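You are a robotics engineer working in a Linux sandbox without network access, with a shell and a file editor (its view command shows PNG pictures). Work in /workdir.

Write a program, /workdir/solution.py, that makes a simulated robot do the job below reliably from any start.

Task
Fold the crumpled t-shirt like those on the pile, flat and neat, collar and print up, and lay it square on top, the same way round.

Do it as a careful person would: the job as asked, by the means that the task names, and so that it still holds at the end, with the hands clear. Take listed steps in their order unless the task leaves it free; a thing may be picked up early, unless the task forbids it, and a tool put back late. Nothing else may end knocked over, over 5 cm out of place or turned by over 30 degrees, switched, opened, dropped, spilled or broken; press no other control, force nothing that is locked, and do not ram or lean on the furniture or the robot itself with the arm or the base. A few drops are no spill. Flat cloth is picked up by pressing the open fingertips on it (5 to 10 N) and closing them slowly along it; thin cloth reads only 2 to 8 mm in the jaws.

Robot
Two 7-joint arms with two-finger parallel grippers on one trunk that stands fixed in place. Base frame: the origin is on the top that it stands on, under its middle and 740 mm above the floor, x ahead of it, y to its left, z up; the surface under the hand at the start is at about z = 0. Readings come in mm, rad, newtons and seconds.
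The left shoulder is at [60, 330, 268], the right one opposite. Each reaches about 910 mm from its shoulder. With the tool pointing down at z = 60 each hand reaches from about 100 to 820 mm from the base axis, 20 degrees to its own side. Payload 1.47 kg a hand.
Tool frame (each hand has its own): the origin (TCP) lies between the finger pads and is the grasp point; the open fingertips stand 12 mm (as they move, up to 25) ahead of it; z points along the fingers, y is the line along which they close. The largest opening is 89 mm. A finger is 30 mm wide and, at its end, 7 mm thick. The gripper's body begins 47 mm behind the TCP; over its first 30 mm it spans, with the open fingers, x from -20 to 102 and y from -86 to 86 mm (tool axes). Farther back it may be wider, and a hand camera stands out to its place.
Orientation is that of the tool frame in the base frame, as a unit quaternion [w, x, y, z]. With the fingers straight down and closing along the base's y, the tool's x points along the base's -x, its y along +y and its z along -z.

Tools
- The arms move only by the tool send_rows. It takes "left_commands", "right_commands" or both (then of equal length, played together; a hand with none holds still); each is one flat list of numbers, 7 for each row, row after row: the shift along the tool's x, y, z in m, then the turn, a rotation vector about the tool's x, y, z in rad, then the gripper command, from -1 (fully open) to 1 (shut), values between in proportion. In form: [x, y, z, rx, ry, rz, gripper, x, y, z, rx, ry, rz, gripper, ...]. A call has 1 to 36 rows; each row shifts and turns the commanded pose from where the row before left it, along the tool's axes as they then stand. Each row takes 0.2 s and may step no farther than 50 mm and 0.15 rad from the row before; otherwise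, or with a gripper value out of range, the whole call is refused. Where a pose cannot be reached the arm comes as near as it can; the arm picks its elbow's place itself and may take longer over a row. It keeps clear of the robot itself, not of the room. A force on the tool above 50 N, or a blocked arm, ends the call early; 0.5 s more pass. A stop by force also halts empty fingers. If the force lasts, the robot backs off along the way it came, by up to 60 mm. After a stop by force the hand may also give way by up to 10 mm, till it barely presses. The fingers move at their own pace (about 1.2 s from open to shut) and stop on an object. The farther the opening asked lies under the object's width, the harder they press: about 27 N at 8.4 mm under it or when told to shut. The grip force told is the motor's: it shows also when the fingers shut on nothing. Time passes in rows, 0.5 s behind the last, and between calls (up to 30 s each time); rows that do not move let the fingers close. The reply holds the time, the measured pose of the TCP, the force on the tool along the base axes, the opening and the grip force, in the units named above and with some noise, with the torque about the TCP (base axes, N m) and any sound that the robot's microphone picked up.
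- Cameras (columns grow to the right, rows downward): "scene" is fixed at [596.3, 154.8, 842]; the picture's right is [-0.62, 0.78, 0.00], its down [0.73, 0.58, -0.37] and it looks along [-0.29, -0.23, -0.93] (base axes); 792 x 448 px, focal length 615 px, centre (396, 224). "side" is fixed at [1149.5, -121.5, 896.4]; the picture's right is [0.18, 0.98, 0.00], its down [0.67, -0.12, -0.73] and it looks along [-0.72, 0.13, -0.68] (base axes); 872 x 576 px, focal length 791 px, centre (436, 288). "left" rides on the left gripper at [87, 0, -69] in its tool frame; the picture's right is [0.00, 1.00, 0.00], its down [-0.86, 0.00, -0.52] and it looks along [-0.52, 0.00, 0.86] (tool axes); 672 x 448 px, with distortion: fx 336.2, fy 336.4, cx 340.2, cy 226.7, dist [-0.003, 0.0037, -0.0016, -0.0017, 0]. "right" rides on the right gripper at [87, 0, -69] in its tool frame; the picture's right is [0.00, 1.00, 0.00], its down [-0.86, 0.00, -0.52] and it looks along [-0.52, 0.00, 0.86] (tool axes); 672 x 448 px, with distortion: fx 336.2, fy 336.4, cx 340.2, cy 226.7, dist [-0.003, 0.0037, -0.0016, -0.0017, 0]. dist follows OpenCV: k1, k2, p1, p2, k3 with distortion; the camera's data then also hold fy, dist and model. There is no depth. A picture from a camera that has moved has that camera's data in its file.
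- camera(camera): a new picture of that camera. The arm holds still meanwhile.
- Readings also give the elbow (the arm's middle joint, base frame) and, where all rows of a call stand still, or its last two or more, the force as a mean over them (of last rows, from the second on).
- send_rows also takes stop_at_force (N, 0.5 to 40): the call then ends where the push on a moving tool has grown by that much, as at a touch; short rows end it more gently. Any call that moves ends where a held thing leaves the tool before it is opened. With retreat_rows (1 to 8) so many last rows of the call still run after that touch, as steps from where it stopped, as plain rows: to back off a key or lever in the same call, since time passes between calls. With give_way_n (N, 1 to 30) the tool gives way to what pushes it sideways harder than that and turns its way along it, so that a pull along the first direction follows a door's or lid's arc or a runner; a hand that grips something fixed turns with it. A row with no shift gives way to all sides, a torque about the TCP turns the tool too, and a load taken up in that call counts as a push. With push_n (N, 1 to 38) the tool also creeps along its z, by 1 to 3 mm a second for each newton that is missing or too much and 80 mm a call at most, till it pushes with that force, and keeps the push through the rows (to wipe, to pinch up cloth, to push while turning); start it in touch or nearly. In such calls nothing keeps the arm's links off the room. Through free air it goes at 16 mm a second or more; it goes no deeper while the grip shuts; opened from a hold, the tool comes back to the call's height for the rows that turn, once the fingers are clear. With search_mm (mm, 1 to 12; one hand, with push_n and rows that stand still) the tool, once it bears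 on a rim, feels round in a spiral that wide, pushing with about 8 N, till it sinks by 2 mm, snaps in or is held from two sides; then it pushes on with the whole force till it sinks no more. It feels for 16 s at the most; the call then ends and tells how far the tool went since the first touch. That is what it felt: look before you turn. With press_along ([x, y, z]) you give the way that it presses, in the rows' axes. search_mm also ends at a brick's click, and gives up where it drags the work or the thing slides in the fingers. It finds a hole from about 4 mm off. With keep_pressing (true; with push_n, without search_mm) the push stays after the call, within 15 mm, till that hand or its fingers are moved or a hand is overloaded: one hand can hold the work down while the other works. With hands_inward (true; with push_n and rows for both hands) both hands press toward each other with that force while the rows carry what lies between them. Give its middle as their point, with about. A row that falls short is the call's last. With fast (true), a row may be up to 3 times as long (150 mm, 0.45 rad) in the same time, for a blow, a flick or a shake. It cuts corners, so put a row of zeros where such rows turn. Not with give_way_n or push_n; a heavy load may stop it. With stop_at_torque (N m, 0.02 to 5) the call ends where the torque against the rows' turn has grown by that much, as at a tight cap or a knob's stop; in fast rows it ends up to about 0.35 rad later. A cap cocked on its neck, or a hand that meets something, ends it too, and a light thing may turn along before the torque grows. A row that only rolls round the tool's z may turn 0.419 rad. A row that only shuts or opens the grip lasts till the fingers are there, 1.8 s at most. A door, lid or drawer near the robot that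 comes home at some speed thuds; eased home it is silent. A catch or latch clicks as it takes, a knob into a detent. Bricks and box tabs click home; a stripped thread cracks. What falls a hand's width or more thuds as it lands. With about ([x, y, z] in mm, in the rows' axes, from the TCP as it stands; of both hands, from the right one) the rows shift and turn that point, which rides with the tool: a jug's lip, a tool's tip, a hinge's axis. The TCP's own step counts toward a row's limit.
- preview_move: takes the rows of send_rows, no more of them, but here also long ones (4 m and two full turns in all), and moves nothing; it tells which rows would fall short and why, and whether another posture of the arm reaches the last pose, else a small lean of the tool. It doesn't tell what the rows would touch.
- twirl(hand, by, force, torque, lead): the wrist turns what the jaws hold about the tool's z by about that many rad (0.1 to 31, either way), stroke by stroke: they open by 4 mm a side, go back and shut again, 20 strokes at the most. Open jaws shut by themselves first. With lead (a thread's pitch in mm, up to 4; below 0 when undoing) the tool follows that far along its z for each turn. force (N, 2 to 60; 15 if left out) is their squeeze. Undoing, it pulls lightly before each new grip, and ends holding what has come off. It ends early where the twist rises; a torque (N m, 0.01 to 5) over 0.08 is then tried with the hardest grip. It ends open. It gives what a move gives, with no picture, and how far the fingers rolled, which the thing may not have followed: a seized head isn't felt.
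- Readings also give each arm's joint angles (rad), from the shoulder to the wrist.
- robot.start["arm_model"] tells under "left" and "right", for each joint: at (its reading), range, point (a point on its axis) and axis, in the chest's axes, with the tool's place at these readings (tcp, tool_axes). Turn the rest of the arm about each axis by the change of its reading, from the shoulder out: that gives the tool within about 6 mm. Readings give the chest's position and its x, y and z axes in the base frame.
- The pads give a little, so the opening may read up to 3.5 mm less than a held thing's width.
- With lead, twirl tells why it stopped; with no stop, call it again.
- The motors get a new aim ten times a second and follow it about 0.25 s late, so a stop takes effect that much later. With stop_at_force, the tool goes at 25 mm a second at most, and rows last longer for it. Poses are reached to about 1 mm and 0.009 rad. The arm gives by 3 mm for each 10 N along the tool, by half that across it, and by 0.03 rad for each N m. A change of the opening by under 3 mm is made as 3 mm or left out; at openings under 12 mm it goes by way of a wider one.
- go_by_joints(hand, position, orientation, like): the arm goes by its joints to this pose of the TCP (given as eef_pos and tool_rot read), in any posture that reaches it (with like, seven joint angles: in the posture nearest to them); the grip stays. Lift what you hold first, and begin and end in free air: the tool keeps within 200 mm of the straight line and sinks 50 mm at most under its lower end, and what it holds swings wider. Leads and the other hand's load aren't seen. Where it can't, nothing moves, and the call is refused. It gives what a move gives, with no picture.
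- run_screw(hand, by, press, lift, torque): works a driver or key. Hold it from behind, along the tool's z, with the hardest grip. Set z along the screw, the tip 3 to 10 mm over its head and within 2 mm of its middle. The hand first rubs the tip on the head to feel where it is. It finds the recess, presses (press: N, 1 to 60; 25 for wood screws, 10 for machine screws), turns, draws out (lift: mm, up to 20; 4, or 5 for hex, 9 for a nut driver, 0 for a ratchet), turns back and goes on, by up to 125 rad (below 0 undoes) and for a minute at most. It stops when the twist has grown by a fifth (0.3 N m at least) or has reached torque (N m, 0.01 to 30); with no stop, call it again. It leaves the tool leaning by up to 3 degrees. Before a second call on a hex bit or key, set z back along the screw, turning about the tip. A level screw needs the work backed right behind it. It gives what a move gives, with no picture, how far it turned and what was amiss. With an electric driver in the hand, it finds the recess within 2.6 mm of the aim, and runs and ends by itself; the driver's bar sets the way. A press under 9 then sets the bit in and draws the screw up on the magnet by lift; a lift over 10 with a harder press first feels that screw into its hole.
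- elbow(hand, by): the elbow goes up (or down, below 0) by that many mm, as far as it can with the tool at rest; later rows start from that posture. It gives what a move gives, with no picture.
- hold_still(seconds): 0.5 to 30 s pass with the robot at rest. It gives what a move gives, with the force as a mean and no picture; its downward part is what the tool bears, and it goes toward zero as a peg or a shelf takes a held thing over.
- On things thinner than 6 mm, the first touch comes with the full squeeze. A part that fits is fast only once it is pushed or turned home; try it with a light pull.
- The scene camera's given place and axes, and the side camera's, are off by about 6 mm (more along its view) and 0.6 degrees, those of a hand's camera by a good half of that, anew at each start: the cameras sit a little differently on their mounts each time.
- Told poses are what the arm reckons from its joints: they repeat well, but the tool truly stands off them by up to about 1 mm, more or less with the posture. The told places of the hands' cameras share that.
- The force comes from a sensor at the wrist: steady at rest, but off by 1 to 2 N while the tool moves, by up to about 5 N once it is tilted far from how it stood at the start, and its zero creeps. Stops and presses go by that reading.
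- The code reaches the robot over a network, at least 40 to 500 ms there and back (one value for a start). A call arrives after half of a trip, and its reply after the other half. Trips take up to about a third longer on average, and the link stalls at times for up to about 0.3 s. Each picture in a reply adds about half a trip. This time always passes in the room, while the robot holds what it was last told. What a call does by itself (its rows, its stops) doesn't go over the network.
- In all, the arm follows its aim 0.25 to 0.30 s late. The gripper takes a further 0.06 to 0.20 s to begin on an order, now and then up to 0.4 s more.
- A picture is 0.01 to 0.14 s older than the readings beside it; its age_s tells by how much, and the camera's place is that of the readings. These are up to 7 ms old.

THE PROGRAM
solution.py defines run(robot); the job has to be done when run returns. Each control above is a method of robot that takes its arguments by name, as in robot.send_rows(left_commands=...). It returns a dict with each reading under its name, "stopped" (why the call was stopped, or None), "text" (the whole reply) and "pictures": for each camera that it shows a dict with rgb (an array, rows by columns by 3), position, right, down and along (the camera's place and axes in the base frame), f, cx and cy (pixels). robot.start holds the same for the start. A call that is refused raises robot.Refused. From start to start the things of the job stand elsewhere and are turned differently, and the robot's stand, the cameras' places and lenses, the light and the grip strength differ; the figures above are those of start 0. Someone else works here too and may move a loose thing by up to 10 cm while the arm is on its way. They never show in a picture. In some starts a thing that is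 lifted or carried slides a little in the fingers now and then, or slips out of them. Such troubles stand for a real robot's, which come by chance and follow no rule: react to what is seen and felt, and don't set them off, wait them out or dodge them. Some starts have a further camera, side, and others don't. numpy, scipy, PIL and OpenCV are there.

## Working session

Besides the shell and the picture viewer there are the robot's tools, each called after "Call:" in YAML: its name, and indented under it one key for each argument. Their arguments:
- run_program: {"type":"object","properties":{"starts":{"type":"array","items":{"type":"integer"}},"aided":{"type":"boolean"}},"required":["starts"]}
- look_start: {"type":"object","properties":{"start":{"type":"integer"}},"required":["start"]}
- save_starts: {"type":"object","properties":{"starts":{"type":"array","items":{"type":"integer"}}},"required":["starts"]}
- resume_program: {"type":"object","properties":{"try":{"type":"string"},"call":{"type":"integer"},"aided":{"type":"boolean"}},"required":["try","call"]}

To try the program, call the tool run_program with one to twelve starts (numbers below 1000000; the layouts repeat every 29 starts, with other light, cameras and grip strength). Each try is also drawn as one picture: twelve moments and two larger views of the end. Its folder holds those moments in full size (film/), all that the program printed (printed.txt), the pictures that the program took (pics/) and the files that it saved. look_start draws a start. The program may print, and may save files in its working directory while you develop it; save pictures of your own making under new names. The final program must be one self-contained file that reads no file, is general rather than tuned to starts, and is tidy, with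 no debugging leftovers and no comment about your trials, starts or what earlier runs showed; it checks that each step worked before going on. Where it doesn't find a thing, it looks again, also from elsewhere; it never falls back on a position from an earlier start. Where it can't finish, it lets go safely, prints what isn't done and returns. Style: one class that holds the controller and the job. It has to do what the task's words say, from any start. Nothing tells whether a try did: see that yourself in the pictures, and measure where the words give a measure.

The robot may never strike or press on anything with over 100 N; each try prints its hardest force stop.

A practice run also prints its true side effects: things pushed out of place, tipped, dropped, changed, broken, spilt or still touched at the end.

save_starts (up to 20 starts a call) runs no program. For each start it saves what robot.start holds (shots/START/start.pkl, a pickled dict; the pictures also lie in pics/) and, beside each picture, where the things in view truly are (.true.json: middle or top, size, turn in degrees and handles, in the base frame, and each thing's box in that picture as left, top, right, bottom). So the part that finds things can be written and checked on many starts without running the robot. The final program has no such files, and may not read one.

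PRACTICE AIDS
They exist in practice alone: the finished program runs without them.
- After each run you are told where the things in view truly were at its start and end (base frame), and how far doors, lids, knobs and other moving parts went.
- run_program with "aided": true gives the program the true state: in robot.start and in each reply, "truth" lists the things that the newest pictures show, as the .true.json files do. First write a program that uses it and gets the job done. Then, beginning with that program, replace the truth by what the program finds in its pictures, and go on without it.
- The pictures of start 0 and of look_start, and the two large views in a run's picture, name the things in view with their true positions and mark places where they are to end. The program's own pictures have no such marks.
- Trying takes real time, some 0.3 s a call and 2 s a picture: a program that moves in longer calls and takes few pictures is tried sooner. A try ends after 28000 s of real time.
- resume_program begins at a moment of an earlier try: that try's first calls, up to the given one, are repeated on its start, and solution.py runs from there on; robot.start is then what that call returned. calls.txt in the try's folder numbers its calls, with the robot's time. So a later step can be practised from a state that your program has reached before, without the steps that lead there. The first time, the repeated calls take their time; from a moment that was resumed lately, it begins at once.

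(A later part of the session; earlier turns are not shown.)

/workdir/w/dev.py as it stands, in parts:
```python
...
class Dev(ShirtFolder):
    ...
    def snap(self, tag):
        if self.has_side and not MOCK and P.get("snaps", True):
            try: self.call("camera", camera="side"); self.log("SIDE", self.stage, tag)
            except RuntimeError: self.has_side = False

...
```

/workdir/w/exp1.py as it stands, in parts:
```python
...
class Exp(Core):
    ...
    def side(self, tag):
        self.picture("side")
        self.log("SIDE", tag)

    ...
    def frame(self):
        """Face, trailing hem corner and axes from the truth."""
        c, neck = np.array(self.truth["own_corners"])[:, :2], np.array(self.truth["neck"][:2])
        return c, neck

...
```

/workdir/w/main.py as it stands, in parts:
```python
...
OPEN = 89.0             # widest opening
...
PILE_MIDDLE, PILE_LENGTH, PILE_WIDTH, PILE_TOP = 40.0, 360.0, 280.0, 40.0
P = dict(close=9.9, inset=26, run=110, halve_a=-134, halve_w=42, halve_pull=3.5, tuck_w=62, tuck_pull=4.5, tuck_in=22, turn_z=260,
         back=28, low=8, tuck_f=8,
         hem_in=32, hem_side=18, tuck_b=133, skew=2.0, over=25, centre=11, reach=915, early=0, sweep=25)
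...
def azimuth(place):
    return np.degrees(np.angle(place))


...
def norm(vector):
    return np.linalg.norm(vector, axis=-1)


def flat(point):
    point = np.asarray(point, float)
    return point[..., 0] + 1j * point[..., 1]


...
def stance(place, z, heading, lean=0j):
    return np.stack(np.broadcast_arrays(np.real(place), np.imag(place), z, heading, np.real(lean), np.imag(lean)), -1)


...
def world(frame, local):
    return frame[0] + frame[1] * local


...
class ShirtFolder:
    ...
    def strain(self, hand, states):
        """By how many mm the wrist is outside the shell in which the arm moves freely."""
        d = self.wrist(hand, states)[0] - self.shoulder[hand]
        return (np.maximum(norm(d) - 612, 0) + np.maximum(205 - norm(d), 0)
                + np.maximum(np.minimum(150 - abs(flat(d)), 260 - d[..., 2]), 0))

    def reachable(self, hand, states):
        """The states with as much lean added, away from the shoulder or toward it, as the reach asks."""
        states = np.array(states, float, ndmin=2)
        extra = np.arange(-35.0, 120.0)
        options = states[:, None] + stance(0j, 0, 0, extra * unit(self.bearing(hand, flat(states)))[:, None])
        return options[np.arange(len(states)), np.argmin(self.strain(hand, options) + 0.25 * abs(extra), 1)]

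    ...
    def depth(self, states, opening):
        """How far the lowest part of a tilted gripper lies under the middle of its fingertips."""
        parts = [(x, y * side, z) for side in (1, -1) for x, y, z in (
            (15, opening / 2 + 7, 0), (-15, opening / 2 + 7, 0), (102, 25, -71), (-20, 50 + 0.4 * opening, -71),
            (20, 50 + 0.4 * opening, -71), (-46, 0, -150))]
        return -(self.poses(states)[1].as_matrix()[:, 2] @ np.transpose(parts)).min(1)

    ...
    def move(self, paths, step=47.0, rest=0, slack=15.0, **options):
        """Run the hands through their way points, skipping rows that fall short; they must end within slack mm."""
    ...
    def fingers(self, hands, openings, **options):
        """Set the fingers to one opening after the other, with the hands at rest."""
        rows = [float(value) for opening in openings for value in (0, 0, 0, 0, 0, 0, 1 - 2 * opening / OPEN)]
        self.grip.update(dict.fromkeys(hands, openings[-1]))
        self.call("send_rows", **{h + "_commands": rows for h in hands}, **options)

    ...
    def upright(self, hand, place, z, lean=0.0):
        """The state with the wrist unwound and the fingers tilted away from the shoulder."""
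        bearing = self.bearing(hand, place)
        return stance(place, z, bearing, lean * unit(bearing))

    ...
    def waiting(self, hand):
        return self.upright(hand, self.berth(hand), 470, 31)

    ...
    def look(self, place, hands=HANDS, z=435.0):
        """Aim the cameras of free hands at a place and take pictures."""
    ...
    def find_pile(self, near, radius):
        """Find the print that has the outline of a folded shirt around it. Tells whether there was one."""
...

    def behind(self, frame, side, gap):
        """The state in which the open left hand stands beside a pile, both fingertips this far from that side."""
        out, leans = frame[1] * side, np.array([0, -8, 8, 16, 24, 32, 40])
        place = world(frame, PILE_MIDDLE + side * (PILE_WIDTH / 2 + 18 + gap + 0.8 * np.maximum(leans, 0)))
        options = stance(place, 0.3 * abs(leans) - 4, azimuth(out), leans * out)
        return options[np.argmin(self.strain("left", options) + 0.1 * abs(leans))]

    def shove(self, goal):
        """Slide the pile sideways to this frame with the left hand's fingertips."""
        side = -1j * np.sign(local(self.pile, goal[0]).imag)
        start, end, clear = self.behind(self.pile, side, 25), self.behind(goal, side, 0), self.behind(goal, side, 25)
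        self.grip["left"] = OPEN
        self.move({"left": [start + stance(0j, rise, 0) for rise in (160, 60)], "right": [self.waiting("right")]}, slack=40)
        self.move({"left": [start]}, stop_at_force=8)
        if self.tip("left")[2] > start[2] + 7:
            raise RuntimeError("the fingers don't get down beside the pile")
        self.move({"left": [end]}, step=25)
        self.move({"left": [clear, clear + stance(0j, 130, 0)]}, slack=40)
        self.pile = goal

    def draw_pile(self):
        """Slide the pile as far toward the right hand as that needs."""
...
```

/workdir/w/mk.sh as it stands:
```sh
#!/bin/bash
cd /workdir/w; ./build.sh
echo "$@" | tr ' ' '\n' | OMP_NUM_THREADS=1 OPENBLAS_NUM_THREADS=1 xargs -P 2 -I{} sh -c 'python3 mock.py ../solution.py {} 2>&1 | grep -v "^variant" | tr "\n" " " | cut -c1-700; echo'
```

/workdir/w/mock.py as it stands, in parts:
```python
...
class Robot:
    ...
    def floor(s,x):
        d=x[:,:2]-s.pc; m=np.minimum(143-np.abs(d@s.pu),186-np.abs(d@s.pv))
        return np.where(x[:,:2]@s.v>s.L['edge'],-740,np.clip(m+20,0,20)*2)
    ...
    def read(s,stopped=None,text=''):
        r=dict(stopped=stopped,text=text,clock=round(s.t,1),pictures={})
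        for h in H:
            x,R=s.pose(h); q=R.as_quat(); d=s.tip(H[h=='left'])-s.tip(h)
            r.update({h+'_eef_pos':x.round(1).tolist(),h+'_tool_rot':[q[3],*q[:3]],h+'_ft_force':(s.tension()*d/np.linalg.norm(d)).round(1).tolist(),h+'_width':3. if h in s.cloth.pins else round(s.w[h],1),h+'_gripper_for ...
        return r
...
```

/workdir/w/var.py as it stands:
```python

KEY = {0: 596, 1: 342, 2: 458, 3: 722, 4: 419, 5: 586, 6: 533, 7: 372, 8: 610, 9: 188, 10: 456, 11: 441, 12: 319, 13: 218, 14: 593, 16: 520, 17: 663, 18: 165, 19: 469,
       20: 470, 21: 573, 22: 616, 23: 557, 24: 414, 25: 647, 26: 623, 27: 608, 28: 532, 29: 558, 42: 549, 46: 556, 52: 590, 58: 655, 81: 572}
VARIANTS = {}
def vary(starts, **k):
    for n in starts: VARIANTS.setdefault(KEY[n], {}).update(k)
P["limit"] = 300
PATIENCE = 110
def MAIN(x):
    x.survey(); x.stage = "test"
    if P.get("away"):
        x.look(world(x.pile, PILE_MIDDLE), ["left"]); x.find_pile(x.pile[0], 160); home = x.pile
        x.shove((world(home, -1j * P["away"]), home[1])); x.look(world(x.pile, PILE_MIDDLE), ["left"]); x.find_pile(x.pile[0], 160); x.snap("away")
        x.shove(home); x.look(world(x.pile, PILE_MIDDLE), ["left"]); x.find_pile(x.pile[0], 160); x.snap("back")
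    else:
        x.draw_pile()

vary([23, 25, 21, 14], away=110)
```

```bash
cd /workdir/w; python3 - <<'P'
m=open('main.py').read()
a=m.index("    def behind(self"); b=m.index("    def shove(self")
m=m[:a]+'''    def behind(self, frame, side, gap):
        """The state in which the open left hand stands beside a pile, both fingertips this far from that side."""
        out = frame[1] * side
        place = world(frame, PILE_MIDDLE + 12 + side * (PILE_WIDTH / 2 + 18 + gap))
        state = self.reachable("left", stance(place, 15, azimuth(out)))
        lean = flat(state[0, 4:])
        return stance(place + 0.5 * out * max((lean / out).real, 0), self.depth(state, OPEN)[0] - 4, azimuth(out), lean)

'''+m[b:]
m=m.replace("norm(d) - 612, 0)","norm(d) - 622, 0)")
open('main.py','w').write(m)
k=open('mock.py').read()
k=k.replace('''                if t[2]<s.floor(t[None])[0]-6: stopped='force'; text+='hit\'''','''                d=t[:2]-s.pc; a,b=d@s.pu,d@s.pv
                if t[2]<25 and s.w[h]>80 and abs(b)<100 and 100<abs(a)<158: s.pc=s.pc+s.pu*(a-np.sign(a)*158)
                if t[2]+12*(s.w[h]>80)<s.floor(t[None])[0]-6: stopped='force'; text+='hit\'''')
open('mock.py','w').write(k)
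v=open('var.py').read()
v=v.replace('''    else:
        x.draw_pile()''','''    elif P.get("press"):
        x.look(world(x.pile, PILE_MIDDLE), ["left"]); x.find_pile(x.pile[0], 160)
        s = x.upright("left", world(x.pile, PILE_MIDDLE), 38)
        x.move({"left": [s + stance(0j, 80, 0), s], "right": [x.waiting("right")]})
        x.fingers(["left"], [OPEN] * 5, push_n=P["press"])
        x.move({"left": [x.state("left") + stance(100j * x.pile[1], 0, 0)]}, step=20, push_n=P["press"], slack=60)
        x.move({"left": [x.state("left") + stance(0j, 100, 0)]})
        x.look(world(x.pile, PILE_MIDDLE), ["left"]); x.find_pile(x.pile[0], 160); x.snap("end")
    else:
        x.draw_pile()''')
v=v.replace("vary([23, 25, 21, 14], away=110)","vary([23, 21, 14], away=110)\nvary([17], press=6)")
open('var.py','w').write(v)
P
./mk.sh 9 23 12 14 27 17; for n in 9 27 23; do grep -E "send|BAY" mock/$n/log.txt | sed -e 's/ q=\[[^]]*\]//g' -e 's/ F=\[[^]]*\]//g' | cut -c1-160 | tail -12; done
```

```text
clock 20.9 stage draw_pile == 9 t=21 u -172..37 v -179..3 short [] 

clock 32.7 stage test == 23 t=33 u -535..-351 v 61..260 short [] 

clock 33.9 stage test == 14 t=34 u -541..-326 v 89..288 short [] 

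Traceback (most recent call last):   File "../solution.py", line 1144, in run     MAIN(x)     ~~~~^^^   File "../solution.py", line 1171, in MAIN     x.draw_pile()     ~~~~~~~~~~~^^   File "../solution.py", line 1115, in method     result = getattr(ShirtFolder, name)(self, *a, **k)   File "../solution.py", line 935, in draw_pile     raise RuntimeError("the pile doesn't come within reach") RuntimeError: the pile doesn't come within reach  clock 38.0 stage draw_pile == 12 t=38 u -265..-48 v -97..137 short [] 

clock 16.5 stage test == 17 t=17 u -414..-183 v -74..164 short [] 

Traceback (most recent call last):   File "../solution.py", line 1144, in run     MAIN(x)     ~~~~^^^   File "../solution.py", line 1171, in MAIN     x.draw_pile()     ~~~~~~~~~~~^^   File "../solution.py", line 1115, in method     result = getattr(ShirtFolder, name)(self, *a, **k)   File "../solution.py", line 929, in draw_pile     self.survey()     ~~~~~~~~~~~^^   File "../solution.py", line 1115, in method     result = getattr(ShirtFolder, name)(self, *a, **k)   File "../solution.py", line 679, in survey     raise RuntimeError("the pile is not in sight") RuntimeError: the pile is not in sight  clock 35.7 stage survey == 27 t=36 u -131..42 v -127..69 short [] 

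[5] t=8 w=2      send  |l [641, 356, 435, 3, 31, 1] w=89.0 |r [390, -229, 520, 17, 34, 11] w=89.0
[6] t=8 w=2    BAY [(627, 111), '147.0deg']
[7] t=11 w=2      send  |l [834, 526, 73, 57, 23, 6] w=89.0 |r [379, -416, 470, -15, 30, -8] w=89.0
[8] t=14 w=2      send  |l [834, 526, 13, 57, 23, 6] w=89.0 |r [379, -416, 470, -15, 30, -8] w=89.0
[9] t=17 w=2      send  |l [669, 272, -4, 57, 0, 0] w=89.0 |r [379, -416, 470, -15, 30, -8] w=89.0
[10] t=18 w=2      send  |l [683, 292, 126, 57, 0, 0] w=89.0 |r [379, -416, 470, -15, 30, -8] w=89.0
[11] t=21 w=2      send  |l [500, 167, 435, -20, 29, -11] w=89.0 |r [379, -416, 470, -15, 30, -8] w=89.0
[12] t=21 w=2    BAY [(627, 111), '147.0deg']
[5] t=8 w=1      send  |l [626, 371, 435, 4, 31, 2] w=89.0 |r [390, -229, 520, 17, 34, 11] w=89.0
[6] t=8 w=1    BAY [(633, 96), '154.0deg']
[7] t=11 w=1      send  |l [798, 554, 69, 64, 16, 5] w=89.0 |r [379, -415, 470, -15, 30, -8] w=89.0
[8] t=14 w=1      send  |l [798, 553, 9, 64, 16, 5] w=89.0 |r [379, -415, 470, -15, 30, -8] w=89.0
[9] t=17 w=2      send  |l [655, 261, -4, 64, 0, 0] w=89.0 |r [379, -415, 470, -15, 30, -8] w=89.0
[10] t=18 w=2      send  |l [666, 283, 126, 64, 0, 0] w=89.0 |r [379, -415, 470, -15, 30, -8] w=89.0
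[11] t=21 w=2      send  |l [504, 151, 435, -22, 29, -12] w=89.0 |r [379, -415, 470, -15, 30, -8] w=89.0
[17] t=30 w=3      send  |l [363, 501, 520, 29, 27, 15] w=89.0 |r [394, 167, 520, 56, 17, 26] w=89.0
[20] t=33 w=3      send  |l [551, 263, 520, -8, 31, -4] w=89.0 |r [560, -93, 520, 25, 28, 13] w=89.0
[23] t=36 w=4      send  |l [437, -123, 520, -50, 20, -24] w=89.0 |r [407, -464, 520, -21, 29, -11] w=89.0
[5] t=8 w=2      send  |l [382, 399, 435, 12, 30, 6] w=89.0 |r [390, -229, 520, 17, 34, 11] w=89.0
[7] t=12 w=2      send  |l [427, 244, 56, -103, 0, 0] w=89.0 |r [379, -415, 470, -15, 30, -8] w=89.0
[8] t=15 w=2      send  |l [427, 244, -4, -103, 0, 0] w=89.0 |r [379, -415, 470, -15, 30, -8] w=89.0
[9] t=16 w=2      send  |l [457, 376, -4, -103, 0, 0] w=89.0 |r [379, -415, 470, -15, 30, -8] w=89.0
[10] t=18 w=2      send  |l [452, 351, 126, -103, 0, 0] w=89.0 |r [379, -415, 470, -15, 30, -8] w=89.0
[11] t=22 w=2      send  |l [413, 486, 435, 24, 28, 13] w=89.0 |r [379, -415, 470, -15, 30, -8] w=89.0
[13] t=25 w=2      send  |l [534, 708, 56, 77, 0, 0] w=89.0 |r [379, -415, 470, -15, 30, -8] w=89.0
[14] t=27 w=2      send  |l [534, 708, -4, 77, 0, 0] w=89.0 |r [379, -415, 470, -15, 30, -8] w=89.0
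[15] t=29 w=2      send  |l [503, 576, -4, 77, 0, 0] w=89.0 |r [379, -415, 470, -15, 30, -8] w=89.0
[16] t=30 w=2      send  |l [509, 601, 126, 77, 0, 0] w=89.0 |r [379, -415, 470, -15, 30, -8] w=89.0
[17] t=33 w=2      send  |l [382, 399, 435, 12, 30, 6] w=89.0 |r [379, -415, 470, -15, 30, -8] w=89.0
```

Call:
run_program:
  starts: [9,27,12,0,23,21,14,17]
  aided: true

```text
start 9: the program ran to its end; ended at 47 s after 19 calls; force stops 0; side effects: wj pile was pushed out of place; picture: runs/019_start9/film.png
truly, at the start (base frame, mm): blue work t-shirt middle [482.0, 129.0, 37.0], its own corners (two of the hem, then the upper outer ends) [[556.0, 52.0, 2.0], [453.0, 111.0, 2.0], [409.0, 2.0, 1.0], [552.0, 104.0, 1.0]], the middle of its top edge [348.0, 192.0, 2.0], 14% lying open
truly, at the end (base frame, mm): blue work t-shirt middle [381.0, -28.0, 36.0], its own corners (two of the hem, then the upper outer ends) [[394.0, -139.0, 2.0], [343.0, -18.0, 2.0], [250.0, -65.0, 1.0], [426.0, -98.0, 1.0]], the middle of its top edge [349.0, 138.0, 2.0], 14% lying open; folded blue t-shirt middle [619.0, 50.0, 29.0], turned 70.0 degrees
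variant {}
clock 45.6 stage draw_pile

start 27: the program ran to its end; ended at 22 s after 11 calls; force stops 0; side effects: wj pile was pushed out of place; picture: runs/019_start27/film.png
truly, at the start (base frame, mm): blue work t-shirt middle [550.0, 91.0, 37.0], its own corners (two of the hem, then the upper outer ends) [[626.0, 16.0, 2.0], [522.0, 72.0, 2.0], [481.0, -39.0, 1.0], [621.0, 69.0, 1.0]], the middle of its top edge [413.0, 149.0, 2.0], 14% lying open
truly, at the end (base frame, mm): blue work t-shirt middle [491.0, -75.0, 36.0], its own corners (two of the hem, then the upper outer ends) [[582.0, -135.0, 2.0], [463.0, -98.0, 2.0], [433.0, -206.0, 1.0], [570.0, -85.0, 1.0]], the middle of its top edge [345.0, -11.0, 2.0], 14% lying open; folded blue t-shirt middle [663.0, 127.0, 9.0], turned 82.0 degrees; folded blue t-shirt middle [637.0, 98.0, 29.0], turned 76.0 degrees
variant {}
Traceback (most recent call last):
  File "solution.py", line 1144, in run
    MAIN(x)
    ~~~~^^^
  File "solution.py", line 1171, in MAIN
    x.draw_pile()
    ~~~~~~~~~~~^^
  File "solution.py", line 1115, in method
    result = getattr(ShirtFolder, name)(self, *a, **k)
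  File "solution.py", line 934, in draw_pile
    self.shove(bay)
    ~~~~~~~~~~^^^^^
  File "solution.py", line 921, in shove
    self.move({"left": [clear, clear + stance(0j, 130, 0)]}, slack=40)
    ~~~~~~~~~^^^^^^^^^^^^^^^^^^^^^^^^^^^^^^^^^^^^^^^^^^^^^^^^^^^^^^^^^
  File "solution.py", line 1084, in move
    super().move(paths, *a, **k)
    ~~~~~~~~~~~~^^^^^^^^^^^^^^^^
  File "solution.py", line 255, in move
    raise RuntimeError("a move was stopped: " + reply["stopped"])
RuntimeError: a move was stopped: stopped in row 4 (left hand): the held thing left the tool; the commanded pose is now the measured one

clock 22.2 stage draw_pile

start 12: the program ran to its end; ended at 28 s after 13 calls; force stops 0; side effects: wj pile was pushed out of place; picture: runs/019_start12/film.png
truly, at the start (base frame, mm): blue work t-shirt middle [372.0, 159.0, 37.0], its own corners (two of the hem, then the upper outer ends) [[445.0, 80.0, 2.0], [343.0, 141.0, 2.0], [297.0, 32.0, 1.0], [442.0, 133.0, 1.0]], the middle of its top edge [238.0, 223.0, 2.0], 14% lying open; folded blue t-shirt middle [559.0, 485.0, 29.0], turned 61.0 degrees; folded blue t-shirt middle [560.0, 492.0, 9.0], turned 58.0 degrees
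truly, at the end (base frame, mm): blue work t-shirt middle [342.0, 104.0, 37.0], its own corners (two of the hem, then the upper outer ends) [[423.0, 32.0, 2.0], [314.0, 87.0, 2.0], [273.0, -23.0, 1.0], [417.0, 84.0, 1.0]], the middle of its top edge [204.0, 173.0, 2.0], 14% lying open; folded blue t-shirt middle [453.0, 285.0, 29.0], turned 63.0 degrees
variant {}
clock 26.8 stage draw_pile

start 0: the program ran to its end; ended at 46 s after 19 calls; force stops 0; side effects: wj pile was pushed out of place; picture: runs/019_start0/film.png
truly, at the start (base frame, mm): blue work t-shirt middle [550.0, 38.0, 37.0], its own corners (two of the hem, then the upper outer ends) [[642.0, 92.0, 2.0], [561.0, 6.0, 2.0], [657.0, -63.0, 1.0], [590.0, 100.0, 1.0]], the middle of its top edge [458.0, -79.0, 2.0], 14% lying open; folded blue t-shirt middle [494.0, 420.0, 29.0], turned 92.0 degrees
truly, at the end (base frame, mm): blue work t-shirt middle [547.0, -38.0, 37.0], its own corners (two of the hem, then the upper outer ends) [[647.0, 4.0, 2.0], [550.0, -65.0, 2.0], [639.0, -144.0, 1.0], [597.0, 15.0, 5.0]], the middle of its top edge [440.0, -134.0, 3.0], 13% lying open; folded blue t-shirt middle [520.0, 183.0, 29.0], turned 98.0 degrees
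variant {}
clock 44.6 stage draw_pile

start 23: the program ran to its end; ended at 40 s after 20 calls; force stops 0; side effects: none; picture: runs/019_start23/film.png
truly, at the start (base frame, mm): blue work t-shirt middle [535.0, -49.0, 37.0], its own corners (two of the hem, then the upper outer ends) [[628.0, 4.0, 2.0], [546.0, -82.0, 2.0], [642.0, -150.0, 1.0], [575.0, 13.0, 1.0]], the middle of its top edge [443.0, -166.0, 2.0], 14% lying open; folded blue t-shirt middle [482.0, 412.0, 29.0], turned 79.0 degrees; folded blue t-shirt middle [479.0, 420.0, 9.0], turned 77.0 degrees
truly, at the end (base frame, mm): blue work t-shirt middle [535.0, -49.0, 37.0], its own corners (two of the hem, then the upper outer ends) [[628.0, 4.0, 2.0], [546.0, -82.0, 2.0], [642.0, -150.0, 1.0], [575.0, 13.0, 1.0]], the middle of its top edge [443.0, -166.0, 2.0], 14% lying open; folded blue t-shirt middle [487.0, 415.0, 29.0], turned 81.0 degrees
variant {'away': 110}
clock 39.6 stage test

start 21: the program ran to its end; ended at 46 s after 20 calls; force stops 0; side effects: none; picture: runs/019_start21/film.png
truly, at the start (base frame, mm): blue work t-shirt middle [458.0, -142.0, 37.0], its own corners (two of the hem, then the upper outer ends) [[560.0, -173.0, 2.0], [441.0, -171.0, 2.0], [457.0, -288.0, 1.0], [531.0, -128.0, 1.0]], the middle of its top edge [310.0, -153.0, 2.0], 14% lying open; folded blue t-shirt middle [610.0, 194.0, 29.0], turned 57.0 degrees; folded blue t-shirt middle [608.0, 197.0, 9.0], turned 54.0 degrees
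truly, at the end (base frame, mm): blue work t-shirt middle [458.0, -142.0, 37.0], its own corners (two of the hem, then the upper outer ends) [[560.0, -173.0, 2.0], [441.0, -171.0, 2.0], [457.0, -288.0, 1.0], [531.0, -128.0, 1.0]], the middle of its top edge [310.0, -153.0, 2.0], 14% lying open; folded blue t-shirt middle [613.0, 190.0, 29.0], turned 59.0 degrees
variant {'away': 110}
clock 44.4 stage test

start 14: the program ran to its end; ended at 46 s after 20 calls; force stops 0; side effects: none; picture: runs/019_start14/film.png
truly, at the start (base frame, mm): blue work t-shirt middle [474.0, -108.0, 37.0], its own corners (two of the hem, then the upper outer ends) [[559.0, -172.0, 2.0], [448.0, -130.0, 2.0], [423.0, -245.0, 1.0], [547.0, -121.0, 1.0]], the middle of its top edge [331.0, -68.0, 2.0], 14% lying open; folded blue t-shirt middle [665.0, 308.0, 29.0], turned 44.0 degrees; folded blue t-shirt middle [668.0, 319.0, 9.0], turned 42.0 degrees
truly, at the end (base frame, mm): blue work t-shirt middle [474.0, -108.0, 37.0], its own corners (two of the hem, then the upper outer ends) [[559.0, -172.0, 2.0], [448.0, -130.0, 2.0], [423.0, -245.0, 1.0], [547.0, -121.0, 1.0]], the middle of its top edge [331.0, -68.0, 2.0], 14% lying open; folded blue t-shirt middle [682.0, 296.0, 29.0], turned 53.0 degrees
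variant {'away': 110}
clock 45.1 stage test

start 17: the program ran to its end; ended at 22 s after 13 calls; force stops 0; side effects: wj pile was pushed out of place; picture: runs/019_start17/film.png
truly, at the start (base frame, mm): blue work t-shirt middle [554.0, 35.0, 37.0], its own corners (two of the hem, then the upper outer ends) [[628.0, 112.0, 2.0], [573.0, 6.0, 2.0], [684.0, -33.0, 1.0], [575.0, 106.0, 1.0]], the middle of its top edge [497.0, -103.0, 2.0], 14% lying open; folded blue t-shirt middle [497.0, 332.0, 29.0], turned 97.0 degrees; folded blue t-shirt middle [492.0, 332.0, 9.0], turned 94.0 degrees
truly, at the end (base frame, mm): blue work t-shirt middle [554.0, 32.0, 37.0], its own corners (two of the hem, then the upper outer ends) [[627.0, 111.0, 2.0], [573.0, 6.0, 2.0], [684.0, -33.0, 1.0], [575.0, 104.0, 1.0]], the middle of its top edge [498.0, -103.0, 2.0], 13% lying open; folded blue t-shirt middle [507.0, 276.0, 29.0], turned 97.0 degrees
variant {'press': 6}
clock 21.2 stage test
```

```bash
cd /workdir; for s in 9 27 12 0 23 21 14 17; do echo "=== $s"; grep -E "send|BAY|pile \{|PRINTS|!|FAILED" runs/019_start$s/log.txt | sed -e 's/ q=\[[^]]*\]//g' -e 's/|r .*//' -e 's/, /,/g' | cut -d' ' -f1,2,4- | tr -s ' ' | cut -c1-210; done | head -190
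```

```text
=== 9
[4] t=8 PRINTS [[(775,338),'147.6deg']]
[5] t=13 send |l [641,355,434,2,31,1] w=88.8 F=[0.4,0.3,0.6] 
[6] t=13 pile {'name': 'folded blue t-shirt','centre': [745.0,359.0,29.0],'size': [286.0,372.0,20.0],'yaw': 58.0,'tilt': 0,'foot_top_z': [20.0,39.0]}
[6] t=13 PRINTS [[(776,340),'147.9deg']]
[6] t=13 BAY [(630,107),'147.9deg']
[7] t=17 send |l [834,529,74,58,23,6] w=88.8 F=[0.6,-0.2,0.8] 
[8] t=21 send |l [834,530,14,58,23,6] w=88.8 F=[1.0,-0.2,1.0] 
[9] t=24 send |l [674,272,5,58,1,0] w=90.0 F=[3.7,5.4,10.8] 
[10] t=26 send |l [681,286,117,58,-1,0] w=88.8 F=[0.2,-0.1,0.2] 
[11] t=30 send |l [503,164,435,-21,29,-11] w=88.8 F=[0.1,0.6,0.9] 
[12] t=30 PRINTS [[(677,100),'163.0deg']]
[12] t=30 BAY [(663,52),'163.0deg']
[13] t=35 send |l [681,289,55,73,0,0] w=88.8 F=[0.0,0.0,0.4] 
[14] t=38 send |l [684,291,1,73,1,0] w=89.6 F=[0.9,0.3,5.6] 
[15] t=40 send |l [662,222,0,73,1,0] w=89.2 F=[2.4,4.8,8.5] 
[16] t=42 send |l [664,237,118,72,-1,1] w=88.8 F=[-0.1,0.0,-0.2] 
[17] t=46 send |l [534,107,436,-25,28,-13] w=88.8 F=[-0.2,0.7,1.0] 
[18] t=46 pile {'name': 'folded blue t-shirt','centre': [619.0,50.0,29.0],'size': [286.0,372.0,20.0],'yaw': 70.0,'tilt': 0,'foot_top_z': [20.0,39.0]}
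[18] t=46 PRINTS [[(655,38),'159.4deg']]
[18] t=46 BAY [(655,38),'159.4deg']
[19] t=46 pile {'name': 'folded blue t-shirt','centre': [619.0,50.0,29.0],'size': [286.0,372.0,20.0],'yaw': 70.0,'tilt': 0,'foot_top_z': [20.0,39.0]}
=== 27
[4] t=7 PRINTS [[(762,361),'154.4deg']]
[5] t=11 send |l [627,372,436,4,31,3] w=88.8 F=[0.3,-0.2,0.0] 
[6] t=11 pile {'name': 'folded blue t-shirt','centre': [731.0,383.0,29.0],'size': [286.0,372.0,20.0],'yaw': 65.0,'tilt': 0,'foot_top_z': [20.0,39.0]}
[6] t=11 PRINTS [[(765,366),'154.5deg']]
[6] t=11 BAY [(634,91),'154.5deg']
[7] t=14 send |l [799,557,69,65,17,5] w=88.8 F=[0.3,-0.2,-0.2] 
[8] t=18 send |l [799,559,9,65,16,5] w=88.8 F=[0.2,0.2,-0.1] 
[9] t=21 send |l [658,260,5,65,1,0] w=90.7 F=[2.4,6.0,11.4] 
[10] t=22 send stopped in row 4 (left hand): the held thing left the tool; the comman |l [662,273,85,64,-1,0] w=88.8 F=[-0.1,0.3,-0.3] 
[10] t=22 FAILED a move was stopped: stopped in row 4 (left hand): the held thing left the tool; the commanded pose is now the measured one
[11] t=22 pile {'name': 'folded blue t-shirt','centre': [663.0,127.0,9.0],'size': [286.0,372.0,20.0],'yaw': 82.0,'tilt': 0,'foot_top_z': [-4.0,22.0]}
[11] t=22 pile {'name': 'folded blue t-shirt','centre': [637.0,98.0,29.0],'size': [286.0,372.0,20.0],'yaw': 76.0,'tilt': 0,'foot_top_z': [20.0,39.0]}
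=== 12
[4] t=8 PRINTS [[(596,468),'150.5deg']]
[5] t=12 send |l [466,458,435,17,30,9] w=88.8 F=[-0.4,0.3,0.1] 
[6] t=12 pile {'name': 'folded blue t-shirt','centre': [559.0,485.0,29.0],'size': [286.0,372.0,20.0],'yaw': 61.0,'tilt': 0,'foot_top_z': [20.0,39.0]}
[6] t=12 PRINTS [[(592,471),'150.4deg']]
[6] t=12 BAY [(479,271),'150.4deg']
[7] t=16 send |l [637,656,56,61,0,0] w=88.8 F=[-0.1,-0.3,-0.2] 
[8] t=19 send |l [638,655,-4,61,0,0] w=88.8 F=[-0.3,-0.3,0.2] 
[9] t=22 send |l [511,434,-3,61,0,0] w=88.8 F=[1.0,1.9,2.4] 
[10] t=24 send |l [524,455,125,60,0,0] w=88.8 F=[-0.5,-0.2,-0.4] 
[11] t=27 send |l [345,300,435,-6,31,-3] w=88.8 F=[-0.1,0.1,0.4] 
[12] t=27 pile {'name': 'folded blue t-shirt','centre': [453.0,285.0,29.0],'size': [286.0,372.0,20.0],'yaw': 63.0,'tilt': 0,'foot_top_z': [20.0,39.0]}
[12] t=27 PRINTS [[(489,270),'152.8deg']]
[12] t=27 BAY [(484,262),'152.8deg']
[13] t=27 pile {'name': 'folded blue t-shirt','centre': [453.0,285.0,29.0],'size': [286.0,372.0,20.0],'yaw': 63.0,'tilt': 0,'foot_top_z': [20.0,39.0]}
=== 0
[4] t=8 PRINTS [[(537,427),'-177.7deg']]
[5] t=12 send |l [399,405,436,13,30,7] w=88.8 F=[0.0,-0.6,-0.5] 
[6] t=12 pile {'name': 'folded blue t-shirt','centre': [494.0,420.0,29.0],'size': [286.0,372.0,20.0],'yaw': 92.0,'tilt': 0,'foot_top_z': [20.0,39.0]}
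[6] t=12 PRINTS [[(536,426),'-177.8deg']]
[6] t=12 BAY [(545,197),'-177.8deg']
[7] t=17 send |l [478,607,57,92,0,0] w=88.8 F=[0.2,-0.1,-0.2] 
[8] t=20 send |l [478,608,-4,92,0,0] w=88.8 F=[0.1,-0.2,-0.3] 
[9] t=23 send |l [488,353,-4,92,0,0] w=88.8 F=[-0.5,2.0,1.6] 
[10] t=25 send |l [486,378,125,92,0,0] w=88.8 F=[0.1,0.1,0.2] 
[11] t=29 send |l [410,223,435,-17,29,-9] w=88.8 F=[-0.1,-0.4,-0.3] 
[12] t=29 pile {'name': 'folded blue t-shirt','centre': [513.0,195.0,29.0],'size': [286.0,372.0,20.0],'yaw': 96.0,'tilt': 0,'foot_top_z': [20.0,39.0]}
[12] t=29 PRINTS [[(558,202),'-173.9deg']]
[12] t=29 BAY [(560,187),'-173.9deg']
[13] t=34 send |l [490,377,57,96,0,0] w=88.8 F=[-0.3,-0.3,-0.2] 
[14] t=37 send |l [487,378,-5,96,0,0] w=88.8 F=[0.1,0.0,-0.3] 
[15] t=39 send |l [492,339,-3,96,0,0] w=88.8 F=[-0.4,1.1,0.3] 
[16] t=41 send |l [489,363,125,96,0,0] w=88.8 F=[-0.7,-0.2,-0.4] 
[17] t=45 send |l [425,213,436,-18,29,-9] w=88.8 F=[0.5,-0.5,-0.4] 
[18] t=45 pile {'name': 'folded blue t-shirt','centre': [520.0,183.0,29.0],'size': [286.0,372.0,20.0],'yaw': 98.0,'tilt': 0,'foot_top_z': [20.0,39.0]}
[18] t=45 PRINTS [[(565,191),'-171.7deg']]
[18] t=45 BAY [(566,181),'-171.7deg']
[19] t=45 pile {'name': 'folded blue t-shirt','centre': [520.0,183.0,29.0],'size': [286.0,372.0,20.0],'yaw': 98.0,'tilt': 0,'foot_top_z': [20.0,39.0]}
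=== 23
[4] t=7 PRINTS [[(521,404),'169.4deg']]
[5] t=11 send |l [384,393,435,11,30,6] w=88.7 F=[0.2,-0.2,-0.2] 
[6] t=11 pile {'name': 'folded blue t-shirt','centre': [482.0,412.0,29.0],'size': [286.0,372.0,20.0],'yaw': 79.0,'tilt': 0,'foot_top_z': [20.0,39.0]}
[6] t=11 PRINTS [[(518,408),'169.3deg']]
[7] t=16 send |l [435,239,56,-101,0,0] w=88.7 F=[-0.1,0.0,0.0] 
[8] t=19 send |l [433,238,-4,-101,0,0] w=88.7 F=[-0.1,0.1,0.5] 
[9] t=21 send |l [459,371,-4,-101,0,0] w=88.7 F=[-1.0,-0.8,0.9] 
[10] t=22 send |l [454,346,126,-101,0,0] w=88.7 F=[0.1,0.2,0.2] 
[11] t=26 send |l [410,482,435,24,28,12] w=88.7 F=[0.4,-0.2,-0.3] 
[12] t=26 pile {'name': 'folded blue t-shirt','centre': [503.0,523.0,29.0],'size': [286.0,372.0,20.0],'yaw': 80.0,'tilt': 0,'foot_top_z': [20.0,39.0]}
[12] t=26 PRINTS [[(539,519),'170.1deg']]
[13] t=26 pile {'name': 'folded blue t-shirt','centre': [503.0,523.0,29.0],'size': [286.0,372.0,20.0],'yaw': 80.0,'tilt': 0,'foot_top_z': [20.0,39.0]}
[14] t=30 send |l [520,711,58,80,0,0] w=88.7 F=[0.0,0.4,0.4] 
[15] t=33 send |l [518,707,-5,80,0,0] w=88.7 F=[0.1,0.2,0.2] 
[16] t=35 send |l [497,574,-4,79,0,0] w=88.7 F=[-0.1,1.1,1.4] 
[17] t=37 send |l [501,598,126,79,0,0] w=88.7 F=[0.0,0.3,-0.1] 
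[18] t=40 send |l [383,395,435,12,30,6] w=88.7 F=[0.1,-0.3,-0.4] 
[19] t=40 pile {'name': 'folded blue t-shirt','centre': [487.0,415.0,29.0],'size': [286.0,372.0,20.0],'yaw': 81.0,'tilt': 0,'foot_top_z': [20.0,39.0]}
[19] t=40 PRINTS [[(523,412),'170.8deg']]
[20] t=40 pile {'name': 'folded blue t-shirt','centre': [487.0,415.0,29.0],'size': [286.0,372.0,20.0],'yaw': 81.0,'tilt': 0,'foot_top_z': [20.0,39.0]}
=== 21
[4] t=8 PRINTS [[(639,172),'147.0deg']]
[5] t=12 send |l [508,219,435,-14,30,-8] w=88.7 F=[0.0,-0.1,0.1] 
[6] t=12 pile {'name': 'folded blue t-shirt','centre': [610.0,194.0,29.0],'size': [286.0,372.0,20.0],'yaw': 57.0,'tilt': 0,'foot_top_z': [20.0,39.0]}
[6] t=12 PRINTS [[(637,175),'147.0deg']]
[7] t=17 send |l [493,51,56,-123,0,0] w=88.7 F=[0.2,-0.6,0.2] 
[8] t=20 send |l [494,49,-4,-123,0,0] w=88.7 F=[0.1,-0.1,0.1] 
[9] t=23 send |l [566,162,-3,-123,0,0] w=88.7 F=[0.2,-0.2,-0.1] 
[10] t=26 send |l [554,144,126,-123,0,0] w=88.7 F=[0.0,-0.2,-0.1] 
[11] t=30 send |l [563,296,435,-4,31,-2] w=88.7 F=[-0.2,-0.1,-0.1] 
[12] t=30 pile {'name': 'folded blue t-shirt','centre': [668.0,285.0,29.0],'size': [286.0,372.0,20.0],'yaw': 57.0,'tilt': 0,'foot_top_z': [20.0,39.0]}
[12] t=30 PRINTS [[(696,266),'147.2deg']]
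[13] t=30 pile {'name': 'folded blue t-shirt','centre': [668.0,285.0,29.0],'size': [286.0,372.0,20.0],'yaw': 57.0,'tilt': 0,'foot_top_z': [20.0,39.0]}
[14] t=34 send |l [751,447,58,57,2,0] w=88.7 F=[0.0,-0.1,0.8] 
[15] t=38 send |l [751,448,-4,57,1,0] w=88.7 F=[0.1,0.2,0.1] 
[16] t=40 send |l [679,336,-4,57,0,0] w=88.7 F=[0.8,0.9,1.2] 
[17] t=41 send |l [694,357,127,57,0,0] w=88.7 F=[0.0,-0.1,0.2] 
[18] t=44 send |l [507,220,435,-14,30,-7] w=88.7 F=[-0.1,-0.1,0.0] 
[19] t=44 pile {'name': 'folded blue t-shirt','centre': [613.0,190.0,29.0],'size': [286.0,372.0,20.0],'yaw': 59.0,'tilt': 0,'foot_top_z': [20.0,39.0]}
[19] t=44 PRINTS [[(640,173),'149.0deg']]
[20] t=44 pile {'name': 'folded blue t-shirt','centre': [613.0,190.0,29.0],'size': [286.0,372.0,20.0],'yaw': 59.0,'tilt': 0,'foot_top_z': [20.0,39.0]}
=== 14
[4] t=7 PRINTS [[(691,278),'133.8deg']]
[5] t=12 send |l [563,311,434,-2,31,-1] w=88.8 F=[-0.5,0.0,0.4] 
[6] t=12 pile {'name': 'folded blue t-shirt','centre': [665.0,308.0,29.0],'size': [286.0,372.0,20.0],'yaw': 44.0,'tilt': 0,'foot_top_z': [20.0,39.0]}
[6] t=12 PRINTS [[(691,279),'134.1deg']]
[7] t=17 send |l [523,189,58,-136,0,0] w=88.8 F=[-0.1,0.2,0.1] 
[8] t=20 send |l [523,190,-4,-136,0,0] w=88.8 F=[-0.3,0.4,0.1] 
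[9] t=23 send |l [619,283,-4,-136,0,0] w=88.8 F=[-0.6,-0.1,0.1] 
[10] t=25 send |l [602,264,126,-136,0,0] w=88.8 F=[0.0,-0.2,-0.8] 
[11] t=30 send |l [643,379,435,5,31,3] w=88.8 F=[-0.4,0.3,0.2] 
[12] t=30 pile {'name': 'folded blue t-shirt','centre': [742.0,382.0,29.0],'size': [286.0,372.0,20.0],'yaw': 44.0,'tilt': 0,'foot_top_z': [20.0,39.0]}
[12] t=30 PRINTS [[(768,354),'134.2deg']]
[13] t=30 pile {'name': 'folded blue t-shirt','centre': [742.0,382.0,29.0],'size': [286.0,372.0,20.0],'yaw': 44.0,'tilt': 0,'foot_top_z': [20.0,39.0]}
[14] t=34 send |l [873,526,76,44,33,7] w=88.8 F=[-0.3,0.2,0.1] 
[15] t=37 send |l [872,528,16,44,35,8] w=88.8 F=[-0.5,0.3,0.5] 
[16] t=39 send |l [772,428,5,44,5,0] w=90.0 F=[2.1,3.3,6.8] 
[17] t=42 send |l [787,445,124,44,10,2] w=88.8 F=[-0.4,0.0,0.0] 
[18] t=45 send |l [563,311,436,-2,31,-1] w=88.8 F=[-0.1,0.4,-0.2] 
[19] t=45 pile {'name': 'folded blue t-shirt','centre': [682.0,296.0,29.0],'size': [286.0,372.0,20.0],'yaw': 53.0,'tilt': 0,'foot_top_z': [20.0,39.0]}
[19] t=45 PRINTS [[(712,272),'142.5deg']]
[20] t=45 pile {'name': 'folded blue t-shirt','centre': [682.0,296.0,29.0],'size': [286.0,372.0,20.0],'yaw': 53.0,'tilt': 0,'foot_top_z': [20.0,39.0]}
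=== 17
[4] t=7 PRINTS [[(540,332),'-173.1deg']]
[5] t=11 send |l [400,328,435,-1,31,-1] w=88.8 F=[-2.2,0.0,0.0] 
[6] t=11 pile {'name': 'folded blue t-shirt','centre': [497.0,332.0,29.0],'size': [286.0,372.0,20.0],'yaw': 97.0,'tilt': 0,'foot_top_z': [20.0,39.0]}
[6] t=11 PRINTS [[(538,335),'-172.8deg']]
[7] t=14 send |l [499,333,38,0,0,0] w=88.8 F=[0.0,0.0,-0.5] 
[8] t=16 send |l [499,333,27,0,0,0] w=88.8 F=[-0.1,0.6,1.8] 
[9] t=18 send |l [513,235,24,0,0,0] w=89.6 F=[-1.1,3.6,4.9] 
[10] t=19 send |l [512,235,122,0,0,0] w=88.8 F=[-0.1,0.4,-0.2] 
[11] t=21 send |l [398,330,435,0,31,0] w=88.8 F=[-2.4,-0.1,-0.1] 
[12] t=21 pile {'name': 'folded blue t-shirt','centre': [507.0,276.0,29.0],'size': [286.0,372.0,20.0],'yaw': 97.0,'tilt': 0,'foot_top_z': [20.0,39.0]}
[12] t=21 PRINTS [[(548,280),'-172.6deg']]
[13] t=21 pile {'name': 'folded blue t-shirt','centre': [507.0,276.0,29.0],'size': [286.0,372.0,20.0],'yaw': 97.0,'tilt': 0,'foot_top_z': [20.0,39.0]}
```

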